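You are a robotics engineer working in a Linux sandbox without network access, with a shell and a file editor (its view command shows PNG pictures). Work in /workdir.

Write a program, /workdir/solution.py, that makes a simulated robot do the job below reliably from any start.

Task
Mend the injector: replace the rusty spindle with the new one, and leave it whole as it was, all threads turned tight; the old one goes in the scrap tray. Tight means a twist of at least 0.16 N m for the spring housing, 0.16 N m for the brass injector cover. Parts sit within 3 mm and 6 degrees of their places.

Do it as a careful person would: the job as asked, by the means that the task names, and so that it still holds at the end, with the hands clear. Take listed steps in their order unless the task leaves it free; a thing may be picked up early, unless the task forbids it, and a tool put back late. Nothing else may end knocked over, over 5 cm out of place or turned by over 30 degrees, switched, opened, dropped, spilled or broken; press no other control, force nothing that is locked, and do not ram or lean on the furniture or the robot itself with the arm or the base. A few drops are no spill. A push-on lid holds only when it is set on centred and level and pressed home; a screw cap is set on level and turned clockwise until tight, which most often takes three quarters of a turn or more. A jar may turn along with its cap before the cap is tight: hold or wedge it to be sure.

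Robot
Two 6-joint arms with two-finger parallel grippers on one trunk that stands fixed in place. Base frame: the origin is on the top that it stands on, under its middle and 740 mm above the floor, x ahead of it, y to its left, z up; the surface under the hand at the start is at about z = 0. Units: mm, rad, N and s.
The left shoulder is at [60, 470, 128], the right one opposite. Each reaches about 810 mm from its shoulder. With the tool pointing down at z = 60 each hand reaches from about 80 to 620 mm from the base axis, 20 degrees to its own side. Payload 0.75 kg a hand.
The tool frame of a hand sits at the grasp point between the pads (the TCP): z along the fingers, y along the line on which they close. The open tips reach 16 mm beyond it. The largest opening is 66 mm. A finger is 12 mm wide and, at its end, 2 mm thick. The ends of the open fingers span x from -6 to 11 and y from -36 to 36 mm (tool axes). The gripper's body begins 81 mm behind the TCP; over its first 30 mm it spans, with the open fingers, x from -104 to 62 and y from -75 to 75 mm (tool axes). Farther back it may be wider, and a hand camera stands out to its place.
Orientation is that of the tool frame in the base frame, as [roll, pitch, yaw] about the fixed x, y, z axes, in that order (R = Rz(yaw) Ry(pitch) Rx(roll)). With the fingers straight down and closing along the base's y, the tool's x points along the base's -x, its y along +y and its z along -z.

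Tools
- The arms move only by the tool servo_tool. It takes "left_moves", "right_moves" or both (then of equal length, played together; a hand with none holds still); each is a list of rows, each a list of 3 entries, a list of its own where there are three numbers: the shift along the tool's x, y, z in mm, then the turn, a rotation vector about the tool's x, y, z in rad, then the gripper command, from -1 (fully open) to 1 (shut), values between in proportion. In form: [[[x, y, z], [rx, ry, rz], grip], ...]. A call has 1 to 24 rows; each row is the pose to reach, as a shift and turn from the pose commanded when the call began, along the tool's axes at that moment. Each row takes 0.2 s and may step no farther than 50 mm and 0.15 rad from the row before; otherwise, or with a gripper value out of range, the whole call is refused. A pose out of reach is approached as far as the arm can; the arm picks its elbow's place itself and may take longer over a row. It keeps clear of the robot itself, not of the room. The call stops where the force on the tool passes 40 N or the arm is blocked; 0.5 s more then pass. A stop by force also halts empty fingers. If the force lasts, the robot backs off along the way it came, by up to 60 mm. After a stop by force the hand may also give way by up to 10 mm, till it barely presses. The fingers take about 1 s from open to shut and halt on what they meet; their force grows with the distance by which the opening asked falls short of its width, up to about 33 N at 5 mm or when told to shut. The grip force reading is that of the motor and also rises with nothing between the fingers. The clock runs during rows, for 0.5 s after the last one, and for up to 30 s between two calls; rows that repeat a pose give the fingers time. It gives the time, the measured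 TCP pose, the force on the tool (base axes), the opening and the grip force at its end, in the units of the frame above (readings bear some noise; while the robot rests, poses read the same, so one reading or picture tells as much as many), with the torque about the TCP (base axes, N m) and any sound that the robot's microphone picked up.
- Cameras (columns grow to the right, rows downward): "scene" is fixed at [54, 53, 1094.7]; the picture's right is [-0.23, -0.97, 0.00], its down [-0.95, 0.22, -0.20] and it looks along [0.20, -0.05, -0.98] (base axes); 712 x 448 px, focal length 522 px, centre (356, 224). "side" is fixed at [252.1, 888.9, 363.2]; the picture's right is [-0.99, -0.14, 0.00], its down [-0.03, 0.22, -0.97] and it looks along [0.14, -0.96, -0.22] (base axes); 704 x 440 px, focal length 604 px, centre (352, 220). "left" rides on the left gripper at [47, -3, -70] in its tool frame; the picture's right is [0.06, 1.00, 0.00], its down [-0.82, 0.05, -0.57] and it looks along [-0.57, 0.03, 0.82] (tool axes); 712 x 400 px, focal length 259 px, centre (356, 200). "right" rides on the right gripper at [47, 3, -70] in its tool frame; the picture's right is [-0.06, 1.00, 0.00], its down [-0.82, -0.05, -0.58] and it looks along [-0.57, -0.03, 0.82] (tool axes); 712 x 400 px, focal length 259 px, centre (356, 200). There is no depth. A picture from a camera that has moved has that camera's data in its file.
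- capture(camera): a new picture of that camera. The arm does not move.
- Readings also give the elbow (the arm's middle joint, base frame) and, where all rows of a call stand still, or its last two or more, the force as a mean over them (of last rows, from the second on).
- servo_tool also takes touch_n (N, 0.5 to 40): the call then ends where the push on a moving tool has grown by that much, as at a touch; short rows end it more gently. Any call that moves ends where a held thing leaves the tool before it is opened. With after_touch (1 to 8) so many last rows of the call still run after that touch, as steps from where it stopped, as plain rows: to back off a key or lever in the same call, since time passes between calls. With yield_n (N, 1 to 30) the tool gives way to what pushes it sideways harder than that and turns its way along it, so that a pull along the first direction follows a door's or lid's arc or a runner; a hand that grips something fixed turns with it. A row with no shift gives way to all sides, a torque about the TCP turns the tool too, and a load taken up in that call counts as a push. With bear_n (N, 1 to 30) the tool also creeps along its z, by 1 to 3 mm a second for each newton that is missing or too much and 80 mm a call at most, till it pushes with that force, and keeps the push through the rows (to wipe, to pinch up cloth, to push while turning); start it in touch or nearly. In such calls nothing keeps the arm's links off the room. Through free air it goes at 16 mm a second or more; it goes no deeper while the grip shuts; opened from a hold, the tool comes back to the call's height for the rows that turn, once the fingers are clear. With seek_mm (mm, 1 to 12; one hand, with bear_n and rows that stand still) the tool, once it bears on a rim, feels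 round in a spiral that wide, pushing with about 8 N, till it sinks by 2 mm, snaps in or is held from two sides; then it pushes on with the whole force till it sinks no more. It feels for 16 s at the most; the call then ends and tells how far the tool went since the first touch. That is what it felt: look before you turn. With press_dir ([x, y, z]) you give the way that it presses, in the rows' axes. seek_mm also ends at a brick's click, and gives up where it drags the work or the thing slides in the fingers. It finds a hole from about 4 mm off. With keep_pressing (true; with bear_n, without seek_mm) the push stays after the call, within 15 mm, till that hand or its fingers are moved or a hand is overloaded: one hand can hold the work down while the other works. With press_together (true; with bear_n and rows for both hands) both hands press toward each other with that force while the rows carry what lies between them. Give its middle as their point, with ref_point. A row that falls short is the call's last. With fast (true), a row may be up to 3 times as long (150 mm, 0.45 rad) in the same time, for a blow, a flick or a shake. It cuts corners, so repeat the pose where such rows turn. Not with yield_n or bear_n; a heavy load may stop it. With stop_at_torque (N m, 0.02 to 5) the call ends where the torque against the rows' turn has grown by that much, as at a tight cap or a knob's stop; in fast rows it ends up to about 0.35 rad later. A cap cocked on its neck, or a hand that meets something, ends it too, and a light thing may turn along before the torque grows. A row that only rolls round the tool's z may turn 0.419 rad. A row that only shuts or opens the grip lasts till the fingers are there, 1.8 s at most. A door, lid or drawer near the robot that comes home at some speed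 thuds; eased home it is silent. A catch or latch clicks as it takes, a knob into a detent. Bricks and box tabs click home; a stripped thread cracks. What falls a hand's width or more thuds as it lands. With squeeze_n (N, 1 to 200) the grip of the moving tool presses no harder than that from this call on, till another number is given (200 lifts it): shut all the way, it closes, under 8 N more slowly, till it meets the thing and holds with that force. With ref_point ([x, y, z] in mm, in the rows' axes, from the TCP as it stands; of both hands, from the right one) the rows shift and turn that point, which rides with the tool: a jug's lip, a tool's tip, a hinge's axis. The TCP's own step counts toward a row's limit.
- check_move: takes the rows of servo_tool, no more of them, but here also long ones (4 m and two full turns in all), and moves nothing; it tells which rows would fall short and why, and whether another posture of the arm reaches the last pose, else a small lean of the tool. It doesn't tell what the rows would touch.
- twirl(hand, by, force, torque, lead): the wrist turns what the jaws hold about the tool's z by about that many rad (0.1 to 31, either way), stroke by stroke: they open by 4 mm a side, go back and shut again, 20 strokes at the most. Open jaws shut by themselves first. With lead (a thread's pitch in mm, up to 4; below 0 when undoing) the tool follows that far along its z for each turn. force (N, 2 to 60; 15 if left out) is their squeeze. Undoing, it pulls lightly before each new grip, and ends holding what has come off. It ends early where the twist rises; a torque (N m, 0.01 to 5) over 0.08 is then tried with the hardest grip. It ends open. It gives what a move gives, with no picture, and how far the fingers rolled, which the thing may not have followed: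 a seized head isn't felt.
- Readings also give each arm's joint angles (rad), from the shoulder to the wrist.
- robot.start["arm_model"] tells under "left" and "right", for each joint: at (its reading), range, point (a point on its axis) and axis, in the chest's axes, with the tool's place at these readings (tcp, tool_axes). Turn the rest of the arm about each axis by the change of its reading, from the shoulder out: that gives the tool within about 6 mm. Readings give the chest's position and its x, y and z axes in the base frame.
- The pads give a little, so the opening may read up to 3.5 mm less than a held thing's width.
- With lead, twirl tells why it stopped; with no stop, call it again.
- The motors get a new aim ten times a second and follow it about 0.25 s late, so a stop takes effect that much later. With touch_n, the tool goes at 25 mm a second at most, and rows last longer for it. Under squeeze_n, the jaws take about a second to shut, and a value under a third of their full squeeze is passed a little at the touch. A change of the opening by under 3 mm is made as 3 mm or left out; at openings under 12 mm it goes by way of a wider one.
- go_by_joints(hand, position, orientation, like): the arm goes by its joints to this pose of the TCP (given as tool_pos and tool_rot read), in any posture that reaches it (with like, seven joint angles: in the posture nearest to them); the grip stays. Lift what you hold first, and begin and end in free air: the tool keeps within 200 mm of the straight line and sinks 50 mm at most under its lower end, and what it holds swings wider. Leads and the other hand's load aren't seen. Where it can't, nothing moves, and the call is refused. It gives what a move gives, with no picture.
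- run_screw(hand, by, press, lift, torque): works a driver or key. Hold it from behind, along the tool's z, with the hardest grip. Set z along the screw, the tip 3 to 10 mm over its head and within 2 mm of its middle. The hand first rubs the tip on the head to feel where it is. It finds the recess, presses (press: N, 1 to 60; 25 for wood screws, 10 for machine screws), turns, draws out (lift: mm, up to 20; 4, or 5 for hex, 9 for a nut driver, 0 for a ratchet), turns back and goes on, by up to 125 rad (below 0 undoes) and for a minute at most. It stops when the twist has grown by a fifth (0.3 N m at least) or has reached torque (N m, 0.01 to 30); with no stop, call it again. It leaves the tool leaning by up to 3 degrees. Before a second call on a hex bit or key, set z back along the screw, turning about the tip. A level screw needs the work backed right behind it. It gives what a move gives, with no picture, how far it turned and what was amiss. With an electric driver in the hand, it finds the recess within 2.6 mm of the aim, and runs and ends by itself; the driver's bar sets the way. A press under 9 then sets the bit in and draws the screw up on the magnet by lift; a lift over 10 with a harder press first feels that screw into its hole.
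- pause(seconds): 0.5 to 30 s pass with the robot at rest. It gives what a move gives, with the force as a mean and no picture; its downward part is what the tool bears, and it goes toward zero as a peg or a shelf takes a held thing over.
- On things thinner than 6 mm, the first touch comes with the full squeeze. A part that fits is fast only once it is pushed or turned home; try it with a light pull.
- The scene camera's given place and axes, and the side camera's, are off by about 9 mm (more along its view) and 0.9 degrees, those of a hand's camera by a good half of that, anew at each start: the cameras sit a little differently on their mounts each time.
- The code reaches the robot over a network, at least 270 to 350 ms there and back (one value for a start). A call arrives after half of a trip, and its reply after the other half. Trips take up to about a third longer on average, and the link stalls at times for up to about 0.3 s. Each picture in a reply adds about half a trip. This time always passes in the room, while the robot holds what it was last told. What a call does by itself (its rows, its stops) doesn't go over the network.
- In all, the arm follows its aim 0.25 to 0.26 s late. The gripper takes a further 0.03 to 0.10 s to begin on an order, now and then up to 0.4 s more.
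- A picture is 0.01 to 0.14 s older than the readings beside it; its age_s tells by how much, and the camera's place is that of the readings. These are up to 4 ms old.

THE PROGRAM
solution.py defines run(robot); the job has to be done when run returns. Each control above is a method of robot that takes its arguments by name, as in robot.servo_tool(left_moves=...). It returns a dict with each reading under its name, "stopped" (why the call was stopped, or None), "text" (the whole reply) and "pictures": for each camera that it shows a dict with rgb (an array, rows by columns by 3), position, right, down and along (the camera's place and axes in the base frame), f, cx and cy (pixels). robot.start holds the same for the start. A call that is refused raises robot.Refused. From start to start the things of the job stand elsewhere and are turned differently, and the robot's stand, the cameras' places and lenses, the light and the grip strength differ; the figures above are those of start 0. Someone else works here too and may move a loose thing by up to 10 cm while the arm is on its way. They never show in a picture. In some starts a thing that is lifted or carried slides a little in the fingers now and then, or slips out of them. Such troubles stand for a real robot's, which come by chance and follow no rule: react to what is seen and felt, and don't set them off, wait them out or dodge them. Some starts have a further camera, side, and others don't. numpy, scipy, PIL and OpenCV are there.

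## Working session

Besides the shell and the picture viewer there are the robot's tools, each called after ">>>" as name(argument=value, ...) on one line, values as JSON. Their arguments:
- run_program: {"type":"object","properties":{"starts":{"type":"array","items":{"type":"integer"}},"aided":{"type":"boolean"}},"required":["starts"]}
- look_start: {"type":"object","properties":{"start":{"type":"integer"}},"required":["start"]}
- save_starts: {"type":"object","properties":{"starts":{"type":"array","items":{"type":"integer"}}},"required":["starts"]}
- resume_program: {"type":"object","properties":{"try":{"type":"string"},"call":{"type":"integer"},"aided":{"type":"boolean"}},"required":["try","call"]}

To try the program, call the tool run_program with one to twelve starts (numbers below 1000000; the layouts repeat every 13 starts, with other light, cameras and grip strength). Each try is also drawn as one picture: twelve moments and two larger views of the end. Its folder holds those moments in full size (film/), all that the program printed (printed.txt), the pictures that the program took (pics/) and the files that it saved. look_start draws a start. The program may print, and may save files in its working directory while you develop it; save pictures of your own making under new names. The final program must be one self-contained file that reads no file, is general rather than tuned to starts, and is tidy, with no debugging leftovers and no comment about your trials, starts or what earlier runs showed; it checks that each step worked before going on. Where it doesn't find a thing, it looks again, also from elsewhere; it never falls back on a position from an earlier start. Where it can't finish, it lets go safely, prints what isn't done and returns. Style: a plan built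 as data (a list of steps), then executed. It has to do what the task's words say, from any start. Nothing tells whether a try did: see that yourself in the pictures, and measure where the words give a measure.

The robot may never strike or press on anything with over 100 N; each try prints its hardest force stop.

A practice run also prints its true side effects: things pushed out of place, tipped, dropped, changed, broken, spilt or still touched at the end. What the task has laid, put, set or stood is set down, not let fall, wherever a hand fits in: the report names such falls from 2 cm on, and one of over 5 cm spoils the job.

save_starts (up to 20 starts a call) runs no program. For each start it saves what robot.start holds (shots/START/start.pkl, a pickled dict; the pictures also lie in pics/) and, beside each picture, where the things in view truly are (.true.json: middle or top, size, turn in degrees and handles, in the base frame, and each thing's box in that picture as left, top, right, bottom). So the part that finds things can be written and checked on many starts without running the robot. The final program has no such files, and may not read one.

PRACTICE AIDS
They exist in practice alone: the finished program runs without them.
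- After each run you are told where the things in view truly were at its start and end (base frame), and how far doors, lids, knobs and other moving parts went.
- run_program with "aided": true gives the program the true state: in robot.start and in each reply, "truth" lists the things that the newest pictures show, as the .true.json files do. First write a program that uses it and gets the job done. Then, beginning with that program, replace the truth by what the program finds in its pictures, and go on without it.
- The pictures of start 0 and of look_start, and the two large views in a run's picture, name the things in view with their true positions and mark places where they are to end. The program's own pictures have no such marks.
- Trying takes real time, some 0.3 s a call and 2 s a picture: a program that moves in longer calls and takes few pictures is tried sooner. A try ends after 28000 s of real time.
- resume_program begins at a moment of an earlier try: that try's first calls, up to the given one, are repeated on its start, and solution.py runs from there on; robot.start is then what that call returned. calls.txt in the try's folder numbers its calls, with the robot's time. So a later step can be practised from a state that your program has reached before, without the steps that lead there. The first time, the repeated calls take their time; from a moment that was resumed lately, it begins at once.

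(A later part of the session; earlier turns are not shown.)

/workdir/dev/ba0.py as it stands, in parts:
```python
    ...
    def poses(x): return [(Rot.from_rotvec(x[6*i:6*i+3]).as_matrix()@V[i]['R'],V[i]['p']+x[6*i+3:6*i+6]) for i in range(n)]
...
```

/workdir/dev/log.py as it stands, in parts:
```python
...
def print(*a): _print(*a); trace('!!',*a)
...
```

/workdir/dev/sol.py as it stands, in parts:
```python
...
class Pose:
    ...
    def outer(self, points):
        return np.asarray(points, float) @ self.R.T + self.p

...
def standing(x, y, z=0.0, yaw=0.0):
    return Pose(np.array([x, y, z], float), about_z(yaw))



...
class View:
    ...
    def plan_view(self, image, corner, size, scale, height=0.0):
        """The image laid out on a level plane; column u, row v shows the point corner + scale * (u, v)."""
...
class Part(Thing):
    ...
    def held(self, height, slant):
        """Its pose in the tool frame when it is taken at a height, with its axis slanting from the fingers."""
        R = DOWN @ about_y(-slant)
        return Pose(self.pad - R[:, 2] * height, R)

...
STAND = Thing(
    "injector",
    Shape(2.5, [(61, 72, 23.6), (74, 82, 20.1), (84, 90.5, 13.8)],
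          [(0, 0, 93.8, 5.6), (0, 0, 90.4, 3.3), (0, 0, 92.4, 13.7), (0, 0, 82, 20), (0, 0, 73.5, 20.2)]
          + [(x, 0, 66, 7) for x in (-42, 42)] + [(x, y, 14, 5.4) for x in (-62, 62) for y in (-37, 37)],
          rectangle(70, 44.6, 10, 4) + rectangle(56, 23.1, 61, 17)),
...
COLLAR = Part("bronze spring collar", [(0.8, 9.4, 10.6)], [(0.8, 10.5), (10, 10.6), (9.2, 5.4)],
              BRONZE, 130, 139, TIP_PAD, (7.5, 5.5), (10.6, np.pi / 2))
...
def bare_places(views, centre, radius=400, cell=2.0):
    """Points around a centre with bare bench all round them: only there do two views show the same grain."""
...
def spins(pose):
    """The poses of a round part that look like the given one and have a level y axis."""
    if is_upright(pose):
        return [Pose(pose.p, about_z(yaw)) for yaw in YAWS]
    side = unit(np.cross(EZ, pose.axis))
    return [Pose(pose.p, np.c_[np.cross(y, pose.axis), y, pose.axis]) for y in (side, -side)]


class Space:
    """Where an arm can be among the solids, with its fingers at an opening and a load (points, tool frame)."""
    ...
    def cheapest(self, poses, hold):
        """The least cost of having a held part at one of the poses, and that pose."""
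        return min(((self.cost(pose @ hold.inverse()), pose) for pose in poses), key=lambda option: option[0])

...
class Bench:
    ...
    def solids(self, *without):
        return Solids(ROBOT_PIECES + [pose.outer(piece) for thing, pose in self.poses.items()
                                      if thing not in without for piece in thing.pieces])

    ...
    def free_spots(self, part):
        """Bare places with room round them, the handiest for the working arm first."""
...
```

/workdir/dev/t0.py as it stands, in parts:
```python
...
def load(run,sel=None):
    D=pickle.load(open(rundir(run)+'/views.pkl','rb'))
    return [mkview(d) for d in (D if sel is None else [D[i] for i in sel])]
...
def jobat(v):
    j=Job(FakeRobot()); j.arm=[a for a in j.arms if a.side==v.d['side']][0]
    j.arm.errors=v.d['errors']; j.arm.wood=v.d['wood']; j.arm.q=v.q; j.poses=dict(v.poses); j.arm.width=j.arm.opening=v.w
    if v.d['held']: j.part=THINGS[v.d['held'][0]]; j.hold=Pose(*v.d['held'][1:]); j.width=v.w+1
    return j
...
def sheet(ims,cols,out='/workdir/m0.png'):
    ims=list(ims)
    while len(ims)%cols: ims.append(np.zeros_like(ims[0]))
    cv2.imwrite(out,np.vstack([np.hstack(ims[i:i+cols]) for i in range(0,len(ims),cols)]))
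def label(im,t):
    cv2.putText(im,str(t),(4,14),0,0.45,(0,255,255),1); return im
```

```bash
cd /workdir/runs; ../dev/sum.sh 018_*; grep -a -B3 -A25 "== set the spring aside 0" 018_start11/log.txt | cut -c1-200;  grep -a -A42 "== fit the cover 0" 018_start7/log.txt | cut -c1-200
```

```text
######## 018_start1
   ~moved 221.40 brass injector cover [240.0, 200.0, 119.0] -> [240.0, 201.0, 133.0] 2 tool [234.15 188.96 148.12]
   ~moved 342.30 spring housing [240.0, 200.0, 121.0] -> [242.0, 202.0, 137.0] 2 tool [234.91 189.68 147.39]
   ~moved 580.10 rusty spindle [331.0, -22.0, 20.0] -> [329.0, -13.0, 14.0] 99 tool [323.49 -17.45  37.11]
!! The injector is mended.
end 1348.30 623.53 cpu 41.73 MB 316
######## 018_start11
   ~moved 215.10 brass injector cover [240.0, 200.0, 119.0] -> [240.0, 202.0, 133.0] 1 tool [244.32 201.32 147.81]
   ~moved 341.60 spring housing [240.0, 200.0, 121.0] -> [238.0, 201.0, 137.0] 1 tool [243.91 201.71 145.54]
!! Trouble in the step 'set the spring aside': the left arm fell short
== set the spring aside 1 472.50
!! Trouble in the step 'set the spring aside': the left arm fell short
== set the spring aside 2 473.60
!! Trouble in the step 'set the spring aside': the left arm fell short
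== set the spring aside 3 474.80
   ~moved 577.80 rusty spindle [331.0, -20.0, 19.0] -> [337.0, -12.0, 14.0] 98 tool [341.91   0.32  35.17]
!! The injector is mended.
end 1356.90 618.95 cpu 41.56 MB 323
######## 018_start12
   ~moved 220.00 brass injector cover [341.0, 199.0, 119.0] -> [341.0, 200.0, 131.0] 2 tool [344.92 196.79 150.15]
   ~moved 351.70 spring housing [340.0, 200.0, 121.0] -> [341.0, 204.0, 132.0] 2 tool [342.69 198.98 141.82]
!! Trouble in the step 'set the collar aside': there is no free place for the bronze spring collar
== set the collar aside 1 416.80
!! Trouble in the step 'set the collar aside': there is no free place for the bronze spring collar
== set the collar aside 2 416.80
!! Trouble in the step 'set the collar aside': there is no free place for the bronze spring collar
== set the collar aside 3 416.80
!! Trouble in the step 'set the collar aside': there is no free place for the bronze spring collar
== set the collar aside 4 416.80
!! Trouble in the step 'set the collar aside': there is no free place for the bronze spring collar
== set the collar aside 5 416.80
!! Trouble in the step 'set the collar aside': there is no free place for the bronze spring collar
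!! Not done: set the collar aside; set the spring aside; lay the rusty spindle in the scrap tray; fit the new spindle; fit the spring; fit the collar; fit the spring housing; tighten the spr
end 416.80 257.99 cpu 47.56 MB 295
######## 018_start3
   ~moved 216.40 brass injector cover [140.0, 149.0, 119.0] -> [140.0, 150.0, 135.0] 3 tool [128.53 139.25 153.39]
   ~moved 333.30 spring housing [141.0, 149.0, 121.0] -> [139.0, 149.0, 139.0] 2 tool [128.78 138.48 151.64]
   ~moved 389.40 carton [540.0, -340.0, 45.0] -> [526.0, 680.0, 23.0] 0 tool [248.24 337.75 115.92]
   ~moved 409.80 carton [526.0, 680.0, 23.0] -> [540.0, -340.0, 45.0] 0 tool [214.1  228.33 149.22]
   ~moved 555.90 rusty spindle [227.0, -70.0, 18.0] -> [225.0, -66.0, 14.0] 98 tool [212.96 -66.14  33.06]
   ~moved 770.10 carton [540.0, -340.0, 45.0] -> [526.0, 680.0, 23.0] 0 tool [243.4  338.33 115.95]
   ~moved 813.90 carton [526.0, 680.0, 23.0] -> [540.0, -340.0, 45.0] 0 tool [128.45 139.8  173.57]
   ~moved 825.30 bronze spring collar [139.0, 147.0, 136.0] -> [140.0, 150.0, 136.0] 0 tool [126.32 136.21 148.13]
!! The injector is mended.
end 1305.90 597.83 cpu 41.59 MB 322
######## 018_start4
   ~moved 212.00 brass injector cover [141.0, 199.0, 119.0] -> [142.0, 201.0, 136.0] 1 tool [137.63 200.84 155.39]
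   ~moved 335.60 spring housing [140.0, 200.0, 121.0] -> [142.0, 202.0, 137.0] 2 tool [138.16 201.78 146.67]
!! Trouble in the step 'set the collar aside': there is no free place for the bronze spring collar
== set the collar aside 1 368.10
!! Trouble in the step 'set the collar aside': there is no free place for the bronze spring collar
== set the collar aside 2 368.10
!! Trouble in the step 'set the collar aside': there is no free place for the bronze spring collar
== set the collar aside 3 368.10
!! Trouble in the step 'set the collar aside': there is no free place for the bronze spring collar
== set the collar aside 4 368.10
!! Trouble in the step 'set the collar aside': there is no free place for the bronze spring collar
== set the collar aside 5 368.10
!! Trouble in the step 'set the collar aside': there is no free place for the bronze spring collar
!! Not done: set the collar aside; set the spring aside; lay the rusty spindle in the scrap tray; fit the new spindle; fit the spring; fit the collar; fit the spring housing; tighten the spr
end 368.10 202.39 cpu 21.47 MB 285
######## 018_start5
   ~moved 223.00 brass injector cover [240.0, 200.0, 119.0] -> [239.0, 201.0, 134.0] 1 tool [239.05 190.62 152.91]
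   ~moved 340.00 spring housing [240.0, 200.0, 121.0] -> [240.0, 201.0, 136.0] 0 tool [238.66 189.7  146.21]
   ~moved 560.90 rusty spindle [331.0, -19.0, 20.0] -> [327.0, -10.0, 14.0] 98 tool [327.64 -11.78  35.17]
!! The injector is mended.
end 1283.30 597.82 cpu 41.68 MB 306
######## 018_start6
   ~moved 211.80 brass injector cover [240.0, 200.0, 119.0] -> [240.0, 202.0, 133.0] 1 tool [235.99 198.55 147.93]
   ~moved 343.60 spring housing [240.0, 200.0, 121.0] -> [240.0, 200.0, 135.0] 1 tool [236.71 197.59 144.41]
   ~moved 594.40 rusty spindle [315.0, 48.0, 19.0] -> [321.0, 54.0, 14.0] 99 tool [324.76  58.96  37.25]
!! Trouble in the step 'fit the new spindle': the new spindle is out of reach
== fit the new spindle 1 618.10
!! Trouble in the step 'fit the new spindle': the new spindle is out of reach
== fit the new spindle 2 618.10
!! Trouble in the step 'fit the new spindle': the new spindle is out of reach
== fit the new spindle 3 618.10
!! Trouble in the step 'fit the new spindle': the new spindle is out of reach
== fit the new spindle 4 618.10
!! Trouble in the step 'fit the new spindle': the new spindle is out of reach
== fit the new spindle 5 618.10
!! Trouble in the step 'fit the new spindle': the new spindle is out of reach
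!! Not done: fit the new spindle; fit the spring; fit the collar; fit the spring housing; tighten the spring housing; fit the cover; tighten the cover; withdraw the hand
end 618.10 521.39 cpu 231.06 MB 304
######## 018_start7
   ~moved 209.70 brass injector cover [140.0, 200.0, 119.0] -> [140.0, 202.0, 134.0] 2 tool [140.68 202.73 149.14]
   ~moved 335.60 spring housing [140.0, 200.0, 121.0] -> [139.0, 202.0, 138.0] 1 tool [140.66 203.71 153.52]
   ~moved 407.60 carton [540.0, -290.0, 45.0] -> [526.0, 730.0, 23.0] 0 tool [271.97 388.69 114.86]
   ~moved 428.40 carton [526.0, 730.0, 23.0] -> [540.0, -290.0, 45.0] 0 tool [143.73 202.56 165.67]
   ~moved 569.30 rusty spindle [232.0, -21.0, 20.0] -> [238.0, -13.0, 14.0] 99 tool [244.07  -2.04  36.29]
   ~moved 787.30 carton [540.0, -290.0, 45.0] -> [526.0, 730.0, 23.0] 0 tool [269.76 390.71 118.06]
   ~moved 827.50 carton [526.0, 730.0, 23.0] -> [540.0, -290.0, 45.0] 0 tool [143.56 200.45 174.47]
!! Trouble in the step 'fit the cover': the brass injector cover does not sit on its seat
== fit the cover 1 1188.30
!! The injector is mended.
end 1429.20 655.29 cpu 47.21 MB 321
######## 018_start8
   ~moved 214.90 brass injector cover [190.0, 200.0, 119.0] -> [189.0, 202.0, 134.0] 1 tool [192.2  200.33 149.61]
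   ~moved 340.10 spring housing [190.0, 200.0, 121.0] -> [193.0, 203.0, 137.0] 2 tool [193.86 200.74 146.72]
   ~moved 410.10 carton [590.0, -290.0, 45.0] -> [576.0, 730.0, 23.0] 0 tool [275.63 397.91  33.06]
   ~moved 420.70 carton [576.0, 730.0, 23.0] -> [590.0, -290.0, 45.0] 0 tool [276.62 397.91 115.01]
   ~moved 566.40 rusty spindle [281.0, -19.0, 20.0] -> [279.0, -11.0, 14.0] 99 tool [288.83  -1.49  37.18]
   ~moved 813.90 carton [590.0, -290.0, 45.0] -> [576.0, 730.0, 23.0] 0 tool [276.51 397.57  30.82]
   ~moved 828.80 carton [576.0, 730.0, 23.0] -> [590.0, -290.0, 45.0] 0 tool [275.6  399.16 118.38]
!! The injector is mended.
end 1345.60 631.51 cpu 42.47 MB 307
down bronze spring collar [ 1.39 -1.37 -0.79] | true [-98.  69.   6.] tilt 0
   [view 51]
refit bronze spring collar [147.25 268.72   0.  ] [ 0.15 -0.33  0.  ] 0.86 154
== set the spring aside 0 420.90
   [view 52]
   [view 53]
   [view 54]
refit blue pressure spring [245.62 200.71 104.92] [-0.1   0.33 -0.08] 0.82 556
  way left (12.5, np.float64(0.0), np.float64(7.876197745280259)) [-0.97 -0.04  1.96 -0.    1.24  0.09]
   [view 55]
refit blue pressure spring [245.39 200.57 104.84] [-0.23 -0.14 -0.07] 0.81 184
   [view 56]
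refit blue pressure spring [245.47 200.52 104.74] [ 0.08 -0.06 -0.1 ] 0.76 181
closed blue pressure spring 18.50 | true [  0.   0. 118.] tilt 0
   [view 57]
measure blue pressure spring [ 2.62 -0.19 24.89] [ 0.37  4.09 -0.  ] [0.64, 0.63] 117
bias blue pressure spring [-0.85  0.06  1.54] [-0.27 -0.01  1.86]
   [view 58]
measure blue pressure spring [ 3.17 -0.21 24.62] [ 0.77  0.24 -0.  ] [0.76, 0.76] 136
   [view 59]
measure blue pressure spring [ 2.75 -0.56 25.03] [ 1.05 -0.21 -0.  ] [0.72, 0.72] 135
!! Trouble in the step 'set the spring aside': the left arm fell short
== set the spring aside 1 472.50
!! Trouble in the step 'set the spring aside': the left arm fell short
== set the spring aside 2 473.60
!! Trouble in the step 'set the spring aside': the left arm fell short
== set the spring aside 3 474.80
   [view 60]
measure blue pressure spring [ 2.68 -0.63 25.32] [0.06 0.62 0.  ] [0.62, 0.61] 136
== fit the cover 0 1096.80
  way left (61, np.float64(0.0), np.float64(3.4199970155914214)) [-0.73 -0.04  2.2  -0.02  0.97  0.03]
   [view 137]
   [view 138]
   [view 139]
refit brass injector cover [280.89 270.73  -0.08] [0.01 0.22 0.02] 0.77 682
  way left (61, np.float64(0.0), np.float64(3.420281739364806)) [-0.73 -0.04  2.2  -0.02  0.97  0.03]
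   [view 140]
refit brass injector cover [280.85 270.46  -0.15] [-0.04 -0.27 -0.07] 0.76 227
   [view 141]
refit brass injector cover [280.86 270.38  -0.23] [ 0.01 -0.08 -0.08] 0.62 222
closed brass injector cover 47.50 | true [139.  68.  40.] tilt 0
   [view 142]
measure brass injector cover [-1.72 -0.51 63.61] [-0.12 -0.26 -0.  ] [0.6, 0.59] 158
bias brass injector cover [ 0.02 -0.   -0.03] [-0.73 -0.65 -0.39]
   [view 143]
measure brass injector cover [-1.03 -0.45 63.41] [-0.16  0.31 -0.  ] [0.69, 0.69] 155
   [view 144]
measure brass injector cover [-1.26 -0.53 63.42] [ 0.03 -0.1   0.  ] [0.65, 0.65] 157
   [view 145]
measure brass injector cover [-1.22 -0.45 63.37] [-0.08  0.02 -0.  ] [0.67, 0.67] 156
aligned brass injector cover [ 0.6  -0.   72.19] | true [  1.   0. 192.] tilt 1
  want 144.00 [  0.36   0.22 144.38]
  want 134.00 [  0.14   0.1  135.07]
  want 124.00 [  0.22   0.41 124.37]
  want 114.00 [  0.34  -0.24 115.46]
  want 104.00 [  0.69  -1.07 104.74]
  want 94.00 [ 0.23  0.01 94.03]
  want 84.00 [ 1.07 -0.72 84.51]
  want 76.00 [ 1.55 -2.86 81.41]
   [view 146]
measure brass injector cover [ 0.97 -0.13 63.03] [-0.09  2.15 -0.  ] [0.66, 0.6] 157
inserted brass injector cover [ 1.28 -0.66  2.72] [ 0.   -0.02  1.  ] | true [  2.  -2. 122.] tilt 1
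   [view 147]
   [view 148]
   [view 149]
refit brass injector cover [142.82 198.64  82.02] [ 1.85 -2.24  3.02] 0.73 682
!! Trouble in the step 'fit the cover': the brass injector cover does not sit on its seat
== fit the cover 1 1188.30
  way left (61, np.float64(0.0), np.float64(6.880795684611025)) [-1.28 -0.21  2.08 -0.02  1.26  0.01]
   [view 150]
   [view 151]
   [view 152]
```

```bash
cd /workdir/runs; grep -a -A22 "== set the collar aside 0" 018_start12/log.txt | cut -c1-200 | grep -v view;  grep -a -A22 "== set the spring aside 3" 018_start11/log.txt | cut -c1-200 | grep -v view; cd ../dev; cat > t13.py <<'EOF'
from t0 import *
sol.trace=lambda *a:None
ims=[]
for run in sys.argv[1:]:
    V=load(run); v=[x for x in V if 'collar' in x.tag or 'housing and' in x.tag][-1] if 'collar' in V[-1].tag or 'housing and' in V[-1].tag else [x for x in V if x.tag=='set the spring aside'][0]
    j=jobat(v); S=[x for x in V if x.tag.startswith('survey')]; j.bare=bare_places(S,j.poses[STAND].p)
    c=j.poses[STAND].p
    im=np.zeros((450,450,3),np.float32); w=np.zeros((450,450,1),np.float32)
    corner=c[:2]-450
    for x in S:
        m=x.plan_view(x.clear,corner,(450,450),2.0)[...,None].astype(np.float32); im+=x.plan_view(x.rgb,corner,(450,450),2.0)*m; w+=m
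    im=np.uint8(im/np.maximum(w,1))[...,::-1].copy()
    px=lambda p:tuple(int(a) for a in (np.array(p[:2])-corner)/2)
    for p in j.bare[0]: cv2.circle(im,px(p),1,(0,255,0),-1)
    part=j.part or COLLAR
    sp=Space(j.arm,j.solids(part),35)
    for k,s in enumerate(j.free_spots(part)):
        cost=sp.cheapest(spins(standing(*s)),part.held(7.5,0))[0]
        cv2.circle(im,px(s),3,(255,0,0) if cost<np.inf else (0,0,255),-1)
        if k<6: print(run,s,cost)
    for t,p in j.poses.items():
        for pc in t.pieces: cv2.polylines(im,[cv2.convexHull(np.array([px(q) for q in p.outer(pc)]))],True,(255,255,255),1)
    ims.append(label(np.ascontiguousarray(im.transpose(1,0,2)[::-1,::-1]),run))
sheet(ims,3)
EOF
python3 t13.py 018_start4 018_start12 018_start11 018_start3 018_start6 018_start7
```

```text
== set the collar aside 0 377.10
refit bronze spring collar [343.56 197.92 130.19] [-0.28  0.82  0.19] 0.85 468
  way left (7.5, np.float64(0.0), np.float64(8.206450348438507)) [-0.76  0.14  1.66  0.02  1.36  0.  ]
refit bronze spring collar [343.67 197.9  130.15] [ 0.11 -0.03 -0.04] 0.89 156
refit bronze spring collar [343.82 197.86 130.11] [ 0.15 -0.03 -0.04] 0.91 156
closed bronze spring collar 19.50 | true [  0.   1. 136.] tilt 0
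measure bronze spring collar [ 1.87  0.01 18.36] [-0.08 -1.25 -0.  ] [0.92, 0.92] 109
bias bronze spring collar [-0.38  0.02  0.73] [-0.76 -0.02  0.53]
measure bronze spring collar [ 2.68 -0.01 17.12] [-0.51  0.67 -0.  ] [0.86, 0.86] 109
!! Trouble in the step 'set the collar aside': there is no free place for the bronze spring collar
== set the collar aside 1 416.80
!! Trouble in the step 'set the collar aside': there is no free place for the bronze spring collar
== set the collar aside 2 416.80
!! Trouble in the step 'set the collar aside': there is no free place for the bronze spring collar
== set the collar aside 3 416.80
!! Trouble in the step 'set the collar aside': there is no free place for the bronze spring collar
== set the spring aside 3 474.80
measure blue pressure spring [ 2.68 -0.63 25.32] [0.06 0.62 0.  ] [0.62, 0.61] 136
measure blue pressure spring [ 3.15 -0.39 24.63] [ 0.08 -0.02  0.  ] [0.62, 0.62] 133
down blue pressure spring [ 0.56 -0.72 -0.77] | true [-99. -69.  13.] tilt 5
refit blue pressure spring [146.72 129.7    0.03] [ 0.43 -0.03  0.03] 0.91 195
== lay the rusty spindle in the scrap tray 0 494.00
  way left (54, np.float64(0.44999999999999996), np.float64(6.543141363583799)) [-0.99  0.27  1.62  0.02  1.72  0.07]
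refit rusty spindle [245.92 199.99  63.99] [ 0.2  -0.39 -0.01] 0.79 781
  way left (54, np.float64(0.44999999999999996), np.float64(6.5437716917099165)) [-0.99  0.27  1.62  0.02  1.72  0.07]
refit rusty spindle [246.16 200.18  63.98] [ 0.24  0.19 -0.01] 0.75 124
refit rusty spindle [246.31 200.55  63.96] [ 0.15  0.37 -0.02] 0.65 124
closed rusty spindle 8.80 | true [  1.   0. 102.] tilt 1
measure rusty spindle [-19.5   -0.27  59.64] [ 0.21  0.62 -0.  ] [0.84, 0.84] 55
bias rusty spindle [ 0.01 -0.   -0.01] [0.17 0.17 0.07]
018_start4 [447.39   0.12   0.  ] inf
018_start4 [337.39 -69.88   0.  ] inf
018_start4 [427.39 -19.88   0.  ] inf
018_start4 [427.39  30.12   0.  ] inf
018_start4 [467.39  20.12   0.  ] inf
018_start4 [367.39 -59.88   0.  ] inf
018_start12 [453.84 297.1    0.  ] 5.228630804174055
018_start12 [433.84 337.1    0.  ] 5.267957954245311
018_start12 [243.84 237.1    0.  ] 5.260234243992463
018_start12 [203.84 227.1    0.  ] 5.183265320692194
018_start12 [203.84 257.1    0.  ] 5.190262713742945
018_start12 [243.84 267.1    0.  ] 5.39439318040161
018_start11 [145.72 130.39   0.  ] 6.619083293039876
018_start11 [145.72 270.39   0.  ] 5.976236178666152
018_start11 [225.72 330.39   0.  ] 5.307202691818178
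018_start11 [345.72 120.39   0.  ] 5.198882632998881
018_start11 [195.72 320.39   0.  ] 5.317023421927902
018_start11 [125.72 290.39   0.  ] 6.181201745619938
018_start3 [246.99 339.69   0.  ] 5.567263971817139
018_start3 [226.99 359.69   0.  ] 5.420287949106333
018_start3 [346.99 -60.31   0.  ] inf
018_start3 [256.99 369.69   0.  ] 5.60232508048952
018_start3 [156.99 329.69   0.  ] 5.490015473649209
018_start3 [196.99 349.69   0.  ] 5.4312921721928324
018_start6 [126.71 197.3    0.  ] 6.729863414211664
018_start6 [206.71  67.3    0.  ] 6.146976510715909
018_start6 [346.71 387.3    0.  ] 5.189953993880087
018_start6 [126.71 227.3    0.  ] 6.615716366273581
018_start6 [276.71 357.3    0.  ] 5.245217631322326
018_start6 [286.71 327.3    0.  ] 5.221395346175443
018_start7 [270.97 390.88   0.  ] 5.344716716345977
018_start7 [360.97 460.88   0.  ] 5.196802401148486
018_start7 [290.97 370.88   0.  ] 5.301451988559833
018_start7 [310.97 350.88   0.  ] 5.267896314439338
018_start7 [330.97 460.88   0.  ] 5.2358547317497885
018_start7 [360.97 490.88   0.  ] 5.191371269767326
```

View /workdir/m0.png

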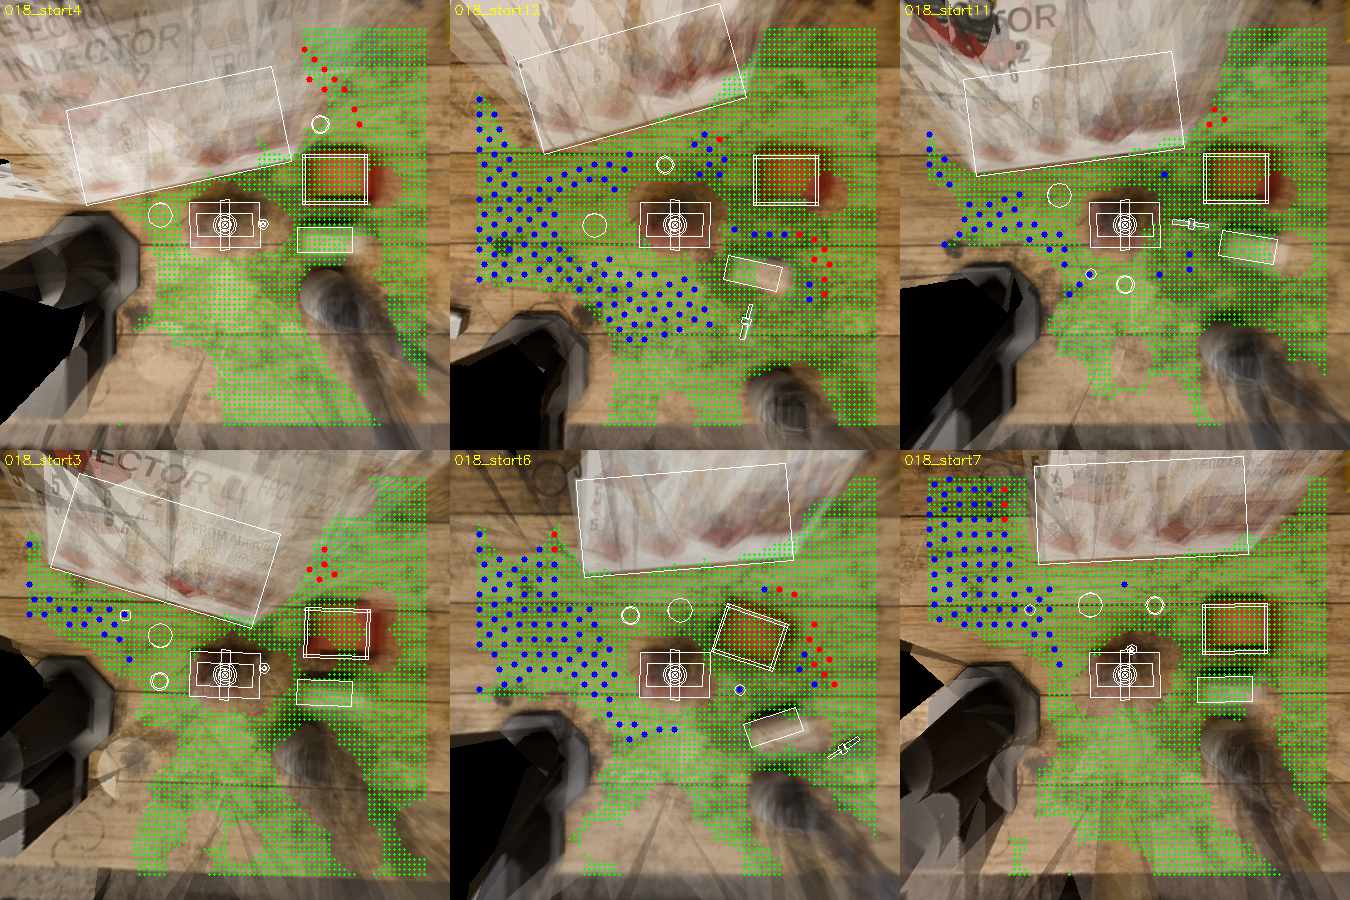

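```bash
cd /workdir/runs; grep -a "~moved" 01[0-6]*/log.txt | grep -v "carton\|119.0\] ->\|121.0\] ->" | cut -c1-200; for r in 014_start0 015_start0 013_start0; do echo $r; grep -a "^==\|^!!" $r/log.txt | cut -c1-150; done
```

```text
013_start0/log.txt:   ~moved 547.50 rusty spindle [429.0, -19.0, 16.0] -> [428.0, -15.0, 14.0] 98 tool [438.23   8.48  28.09]
016_start0/log.txt:   ~moved 555.70 rusty spindle [430.0, -19.0, 20.0] -> [431.0, -15.0, 14.0] 98 tool [438.37   6.78  33.7 ]
016_start0/log.txt:   ~moved 902.20 spring housing [339.0, 201.0, 124.0] -> [340.0, 200.0, 121.0] 0 tool [344.96 206.13 141.64]
014_start0
015_start0
013_start0
== survey the bench 0 0.00
== find the new spindle 0 89.80
== unscrew the cover and set it aside 0 89.80
== unscrew the spring housing and set it aside 0 227.70
== set the collar aside 0 351.40
== set the spring aside 0 407.90
== lay the rusty spindle in the scrap tray 0 468.90
!! Trouble in the step 'lay the rusty spindle in the scrap tray': there is no clear way for the left arm
== lay the rusty spindle in the scrap tray 1 561.00
!! Trouble in the step 'lay the rusty spindle in the scrap tray': there is no clear way for the left arm
== lay the rusty spindle in the scrap tray 2 561.00
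!! Trouble in the step 'lay the rusty spindle in the scrap tray': there is no clear way for the left arm
== lay the rusty spindle in the scrap tray 3 561.00
!! Trouble in the step 'lay the rusty spindle in the scrap tray': there is no clear way for the left arm
== lay the rusty spindle in the scrap tray 4 561.00
!! Trouble in the step 'lay the rusty spindle in the scrap tray': there is no clear way for the left arm
== lay the rusty spindle in the scrap tray 5 561.00
!! Trouble in the step 'lay the rusty spindle in the scrap tray': there is no clear way for the left arm
!! Not done: lay the rusty spindle in the scrap tray; fit the new spindle; fit the spring; fit the collar; fit the spring housing; tighten the spring grep: 014_start0/log.txt: No such file or directory
grep: 015_start0/log.txt: No such file or directory
```

```bash
cd /workdir/runs; ls 014_start0 015_start0; for r in 014_start0 015_start0; do echo $r; head -c 600 $r/printed.txt; echo ...; grep -a -i "moved\|trouble" $r/printed.txt | cut -c1-200 | head -20; done; grep -a -A14 "== fit the spring 0" 013_start0/log.txt | head -5;  grep -a -A8 "== fit the spring housing 0" 016_start0/log.txt | head -3; grep -a -A25 "aligned spring housing" 016_start0/log.txt | cut -c1-200
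```

```text
014_start0:
calls.txt
film
film.png
pics
printed.txt
solution.py

015_start0:
calls.txt
film
film.png
pics
printed.txt
probe.pkl
solution.py
014_start0
CHECK [-0.25 -0.3   1.55  0.    1.9   0.  ] every row is in reach ['stopped', 'text', 'every row is in reach', 'pictures']
[-0.   -0.01 -0.01  0.    0.   -0.01] [] ["left joints allow a turn about the tool's z of", 'chest position', 'chest axes', 'pictures']
CHECK [-0.7  -0.6   1.75  0.    2.    0.  ] every row is in reach ['stopped', 'text', 'every row is in reach', 'pictures']
[-0.02 -0.02  0.    0.    0.   -0.01] [] ["left joints allow a turn about the tool's z of", 'chest position', 'chest axes', 'pictures']
CHECK [-1.3  -0.35  1.6   0.    2.1   0.  ] every row is in reach ['stopped', 'tex...
015_start0
332
...
== fit the spring housing 0 838.20
  way left (47, np.float64(0.0), np.float64(1.8504414094627717)) [-0.35  0.01  2.2  -0.04  0.95 -0.1 ]
   [view 110]
aligned spring housing [-0.09  0.06 54.39] | true [ -1.   1. 177.] tilt 1
  want 137.00 [  1.21   0.5  138.86]
  want 127.00 [  1.04   0.27 130.87]
  want 117.00 [  0.75  -0.74 121.16]
  want 107.00 [  0.59  -0.77 110.46]
  want 97.00 [  1.5   -0.35 100.71]
  want 86.00 [ 0.57 -0.35 90.52]
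   [view 118]
measure spring housing [-0.03  0.8  50.61] [ 0.28 -0.61  0.  ] [0.68, 0.69] 143
inserted spring housing [-0.3  -0.39  2.4 ] [-0.01  0.02  1.  ] | true [ -1.   1. 124.] tilt 2
   ~moved 902.20 spring housing [339.0, 201.0, 124.0] -> [340.0, 200.0, 121.0] 0 tool [344.96 206.13 141.64]
   [view 119]
   [view 120]
   [view 121]
refit spring housing [345.86 205.42  88.8 ] [ 0.07 -0.14 -0.2 ] 0.68 694
== tighten the spring housing 0 924.20
   [view 122]
   [view 123]
   [view 124]
refit spring housing [345.87 205.39  88.64] [ 0.   -0.03 -0.16] 0.67 694
   [view 125]
refit spring housing [346.18 205.35  88.64] [ 0.31 -0.04 -0.  ] 0.71 232
   [view 126]
refit spring housing [346.16 205.63  88.58] [-0.02  0.29 -0.06] 0.70 216
closed spring housing 34.80 | true [  0.   0. 121.] tilt 0
stroke 2.99 None -0.09 [346.33 205.28 139.06]
```

```bash
cd /workdir/runs; for r in 018_start{1,3,5,7,8,11} 017_start9; do echo "$r"; grep -a "^snug\|^stroke.*stopped\|== tighten" $r/log.txt | awk '/^==/{printf "\n   "} /^stroke/{printf "turned %s | ", $2} /^snug/{printf "%s/%s ", $2,$4} END{print ""}'; done; grep -a -B2 -A3 "^stroke.*stopped" 018_start1/log.txt | cut -c1-150; grep -n " 12[89][0-9]\.\| 130[0-9]\." 018_start1/calls.txt | head -40; cat 018_start1/printed.txt; grep -a "calibrate" 018_start1/log.txt
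```

```text
018_start1

   turned 18.71 | -0.74/0.17 -0.74/0.04 -0.74/0.08 -0.74/-0.08 -0.74/-0.18 -0.73/-0.28 -0.73/-0.24 -0.72/-0.27 -0.72/-0.22 -0.71/-0.23 -0.70/-0.24 -0.69/-0.28 -0.69/-0.29 -0.69/-0.30 -0.68/-0.24 -0.67/-0.24 
   turned 18.75 | -0.67/0.29 -0.67/0.14 -0.67/0.15 -0.67/0.06 -0.67/-0.11 -0.67/-0.22 -0.67/-0.35 -0.67/-0.36 
018_start3

   turned 18.56 | -0.88/0.21 -0.88/0.15 -0.88/0.04 -0.88/-0.14 -0.88/-0.16 -0.88/-0.27 -0.87/-0.32 -0.86/-0.32 -0.86/-0.31 -0.85/-0.34 -0.84/-0.30 -0.84/-0.31 -0.84/-0.39 
   turned 18.53 | -0.91/0.19 -0.91/0.13 -0.90/-0.00 -0.90/-0.11 -0.90/-0.31 -0.90/-0.23 -0.90/-0.37 
018_start5

   turned 18.78 | -0.66/0.26 -0.66/0.22 -0.66/0.06 -0.66/-0.04 -0.66/-0.05 -0.66/-0.15 -0.65/-0.10 -0.65/-0.11 -0.64/-0.25 -0.63/-0.23 -0.63/-0.20 -0.63/-0.27 -0.62/-0.30 -0.62/-0.30 -0.60/-0.30 -0.59/-0.28 
   turned 18.76 | -0.67/0.27 -0.68/0.22 -0.68/0.16 -0.68/0.01 -0.68/-0.07 -0.68/-0.18 -0.68/-0.19 -0.68/-0.33 -0.66/-0.32 -0.66/-0.35 -0.66/-0.34 -0.65/-0.33 -0.64/-0.34 -0.63/-0.35 
018_start7

   turned 18.85 | -0.61/0.28 -0.61/0.25 -0.61/0.17 -0.61/0.03 -0.61/-0.09 -0.61/-0.26 -0.61/-0.23 -0.61/-0.25 -0.60/-0.31 -0.59/-0.29 -0.59/-0.28 -0.59/-0.26 -0.57/-0.26 -0.57/-0.32 -0.55/-0.31 -0.55/-0.32 
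   turned 18.81 | -0.64/0.27 -0.64/0.21 -0.64/0.11 -0.64/0.01 -0.64/-0.10 -0.64/-0.11 -0.64/-0.23 -0.63/-0.30 -0.62/-0.29 -0.62/-0.32 -0.61/-0.33 -0.60/-0.30 -0.60/-0.32 -0.59/-0.30 -0.59/-0.32 -0.57/-0.27 
018_start8

   turned 18.79 | -0.68/0.04 -0.68/-0.01 -0.68/-0.12 -0.68/-0.29 -0.68/-0.34 -0.67/-0.32 -0.67/-0.30 -0.66/-0.34 -0.65/-0.32 -0.64/-0.34 -0.64/-0.33 -0.63/-0.32 -0.63/-0.32 -0.62/-0.35 
   turned 18.75 | -0.74/0.24 -0.74/0.14 -0.74/-0.01 -0.74/0.02 -0.74/-0.09 -0.74/-0.18 -0.73/-0.33 -0.73/-0.34 -0.72/-0.35 -0.71/-0.35 -0.71/-0.34 -0.70/-0.30 -0.70/-0.34 -0.69/-0.32 -0.68/-0.33 -0.67/-0.36 
018_start11

   turned 18.72 | -0.71/0.16 -0.71/0.02 -0.71/-0.10 -0.71/-0.11 -0.71/-0.24 -0.71/-0.31 -0.71/-0.34 -0.69/-0.29 -0.69/-0.32 -0.68/-0.35 
   turned 18.83 | -0.61/0.27 -0.61/0.13 -0.60/-0.05 -0.60/-0.12 -0.60/-0.11 -0.60/-0.23 -0.60/-0.31 -0.60/-0.29 -0.59/-0.32 -0.59/-0.33 -0.58/-0.34 -0.56/-0.32 -0.56/-0.34 -0.56/-0.32 -0.55/-0.31 -0.54/-0.34 
017_start9

   turned 18.77 | -0.65/0.28 -0.65/0.14 -0.65/0.12 -0.65/0.02 -0.65/-0.08 -0.65/-0.23 -0.64/-0.28 -0.64/-0.33 -0.64/-0.29 -0.63/-0.31 -0.62/-0.30 -0.61/-0.32 -0.61/-0.31 -0.60/-0.29 -0.59/-0.35 -0.59/-0.38 
   turned 19.73 | 0.27/0.25 0.27/0.10 0.27/0.13 0.27/0.02 0.27/-0.14 0.27/-0.22 0.28/-0.33 0.28/-0.30 0.29/-0.28 0.30/-0.33 0.30/-0.30 0.30/-0.35 0.31/-0.37 
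closed spring housing 35.00 | true [  0.   0. 116.] tilt 0
   ~reply 1059.90 stopped in row 7 (left hand): the torque grew by the amount asked; the commanded pose is now the measured one ['stopped in row 7 (le
stroke 18.71 stopped in row 7 (left hand): the torque grew by the amount asked; the commanded pose is now the measured one 0.25 [235.29 188.26 133.31]
snug -0.74 0.01 0.17
snug -0.74 0.02 0.04
snug -0.74 0.02 0.08
--
closed brass injector cover 47.40 | true [  0.   0. 114.] tilt 0
   ~reply 1308.00 stopped in row 7 (left hand): the torque grew by the amount asked; the commanded pose is now the measured one ['stopped in row 7 (le
stroke 18.75 stopped in row 7 (left hand): the torque grew by the amount asked; the commanded pose is now the measured one 0.33 [235.88 188.09 142.53]
snug -0.67 0.01 0.29
snug -0.67 0.01 0.14
snug -0.67 0.02 0.15
614:614 1280.9 s servo_tool
615:615 1283.0 s servo_tool
616:616 1288.1 s servo_tool
617:617 1289.6 s servo_tool
618:618 1292.7 s servo_tool
619:619 1294.3 s servo_tool
620:620 1299.4 s servo_tool
621:621 1300.8 s servo_tool
622:622 1303.9 s servo_tool
623:623 1305.6 s servo_tool
624:624 1308.0 s servo_tool
625:625 1309.0 s servo_tool
The injector is mended.
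calibrate 51 2646 0.42 [   0.22   -2.63   -2.74 -105.53  -20.15  -28.37    3.02   12.35   -1.49    3.3    -1.87   -4.08   -8.32    1.45    0.      0.  ]
calibrate 155 6948 0.55 [   0.16   -5.79    0.17 -104.08  -20.6   -28.59    3.08   11.     -1.49    3.74   -1.97   -3.92   -8.03    3.3     0.      0.  ]
```

```bash
cd /workdir; grep -n " 105[0-9]\.\| 106[0-9]\.\| 107[0-9]\." runs/018_start1/calls.txt; cat > solution.py <<'EOF'
import numpy as np
def run(robot):
    def step(a,n=2,look=True):
        r=robot.servo_tool(left_moves=[[[0,0,0],[0,0,a*(k+1)/n],1] for k in range(n)]+[[[0,0,0],[0,0,a],1]]*2)
        c=robot.capture(camera='left') if look else r
        T={t['name']:t for t in c.get('truth',[])}
        t=T.get('spring housing') or T.get('brass injector cover') or {}
        print('%.3f j6 %.3f tz %.2f w %.1f F %.1f'%(a,r['left_joint angles'][-1],r['left_wrist_torque'][2],r['left_grip_width'],r['left_grip_force']),r['left_ft_force'],{k:t.get(k) for k in ('centre','turn','turned','yaw') if k in t},r['stopped'],[l for l in r['text'].split('\n') if 'sound' in l or 'heard' in l],flush=True)
        return t
    print(step(0))
    step(0.45,4)
    for i in range(30): step(0.025)
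    for i in range(36): step(-0.025)
EOF
```

```text
499:499 1051.0 s servo_tool
500:500 1052.7 s servo_tool
501:501 1055.8 s servo_tool
502:502 1057.5 s servo_tool
503:503 1059.9 s servo_tool
504:504 1060.9 s servo_tool
505:505 1062.0 s servo_tool
506:506 1063.0 s servo_tool
507:507 1064.1 s servo_tool
508:508 1065.2 s servo_tool
509:509 1066.3 s servo_tool
510:510 1067.4 s servo_tool
511:511 1068.5 s servo_tool
512:512 1069.6 s servo_tool
513:513 1070.6 s servo_tool
514:514 1071.7 s servo_tool
515:515 1072.8 s servo_tool
516:516 1073.8 s servo_tool
517:517 1075.0 s servo_tool
518:518 1076.1 s servo_tool
519:519 1077.2 s servo_tool
520:520 1078.7 s servo_tool
```

>>> resume_program(try="018_start1", call=502, aided=true)

```text
start 1: the program ran to its end; ended at 1209 s after 136 calls; force stops 0; side effects: inj housing is still touched; picture: runs/019_start1/film.png
truly, at the start (base frame, mm): new spindle middle [268.0, 126.0, 38.0], turned -62.0 degrees; brass injector cover middle [240.0, 200.0, 114.0], turned -90.0 degrees; scrap tray top [330.0, -20.0, 4.0], turned -90.0 degrees; leaflet middle [450.0, 304.0, 133.0], turned -76.0 degrees; wax tin middle [627.0, -411.0, 23.0], turned -83.0 degrees
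truly, at the end (base frame, mm): new spindle middle [240.0, 200.0, 102.0], turned -47.0 degrees; spring housing middle [240.0, 200.0, 116.0], turned -20.0 degrees; brass injector cover middle [263.0, 341.0, 40.0], turned -31.0 degrees; rusty spindle middle [329.0, -13.0, 14.0], turned 162.0 degrees; scrap tray top [330.0, -20.0, 4.0], turned -90.0 degrees; leaflet middle [450.0, 304.0, 133.0], turned -76.0 degrees; spindle block middle [210.0, 0.0, 15.0], turned -90.0 degrees; scrap tray middle [330.0, -20.0, 14.0], turned -90.0 degrees
aw': -52.0} None []
-0.025 j6 0.649 tz -0.26 w 34.7 F 33.3 [-0.2, -1.8, -0.4] {'centre': [240.0, 200.0, 116.0], 'yaw': -51.0} None []
-0.025 j6 0.667 tz -0.28 w 34.7 F 33.2 [-1.5, -2.0, 0.4] {'centre': [240.0, 200.0, 116.0], 'yaw': -50.0} None []
-0.025 j6 0.710 tz -0.18 w 34.7 F 33.0 [0.7, -1.7, 0.6] {'centre': [240.0, 200.0, 116.0], 'yaw': -47.0} None []
-0.025 j6 0.730 tz -0.23 w 34.7 F 32.7 [-1.5, 1.1, -0.4] {'centre': [240.0, 200.0, 116.0], 'yaw': -46.0} None []
-0.025 j6 0.754 tz -0.25 w 34.7 F 32.6 [-2.3, 1.8, -0.5] {'centre': [240.0, 200.0, 116.0], 'yaw': -45.0} None []
-0.025 j6 0.785 tz -0.16 w 34.7 F 33.2 [-0.9, -2.1, 0.9] {'centre': [240.0, 200.0, 116.0], 'yaw': -43.0} None []
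-0.025 j6 0.806 tz -0.17 w 34.7 F 33.2 [-2.0, 1.0, -0.7] {'centre': [240.0, 200.0, 116.0], 'yaw': -42.0} None []
-0.025 j6 0.838 tz -0.05 w 34.7 F 33.1 [-0.5, -2.0, 0.4] {'centre': [240.0, 200.0, 116.0], 'yaw': -40.0} None []
-0.025 j6 0.866 tz -0.13 w 34.7 F 33.2 [-2.3, 1.5, -0.1] {'centre': [240.0, 200.0, 116.0], 'yaw': -39.0} None []
-0.025 j6 0.888 tz -0.12 w 34.7 F 33.3 [0.3, -1.2, -0.2] {'centre': [240.0, 200.0, 116.0], 'yaw': -37.0} None []
-0.025 j6 0.911 tz -0.11 w 34.7 F 32.6 [-0.4, -1.0, 0.4] {'centre': [240.0, 200.0, 116.0], 'yaw': -36.0} None []
-0.025 j6 0.942 tz -0.02 w 34.7 F 33.0 [0.3, -1.8, -0.6] {'centre': [240.0, 200.0, 116.0], 'yaw': -34.0} None []
-0.025 j6 0.965 tz -0.05 w 34.7 F 32.5 [0.6, -4.2, 4.3] {'centre': [240.0, 200.0, 116.0], 'yaw': -33.0} None []
-0.025 j6 0.993 tz 0.00 w 34.7 F 33.3 [0.1, -2.3, 1.1] {'centre': [240.0, 200.0, 116.0], 'yaw': -31.0} None []
-0.025 j6 1.018 tz -0.05 w 34.7 F 33.2 [-2.1, 0.2, -0.1] {'centre': [240.0, 200.0, 116.0], 'yaw': -30.0} None []
-0.025 j6 1.044 tz -0.05 w 34.7 F 33.0 [0.0, -1.6, -0.4] {'centre': [240.0, 200.0, 116.0], 'yaw': -28.0} None []
-0.025 j6 1.065 tz -0.03 w 34.7 F 33.4 [-0.2, -3.0, 0.1] {'centre': [240.0, 200.0, 116.0], 'yaw': -27.0} None []
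-0.025 j6 1.087 tz -0.02 w 34.7 F 33.3 [-1.1, -2.2, 1.1] {'centre': [240.0, 200.0, 116.0], 'yaw': -26.0} None []
-0.025 j6 1.119 tz -0.01 w 34.7 F 33.2 [-2.2, 1.1, 0.4] {'centre': [240.0, 200.0, 116.0], 'yaw': -24.0} None []
-0.025 j6 1.141 tz -0.06 w 34.7 F 33.3 [-2.4, 1.4, 0.4] {'centre': [240.0, 200.0, 116.0], 'yaw': -23.0} None []
-0.025 j6 1.166 tz -0.02 w 34.7 F 32.8 [-2.1, -0.1, 0.9] {'centre': [240.0, 200.0, 116.0], 'yaw': -21.0} None []
-0.025 j6 1.192 tz -0.03 w 34.7 F 32.5 [0.3, -1.5, 0.6] {'centre': [240.0, 200.0, 116.0], 'yaw': -20.0} None []
```

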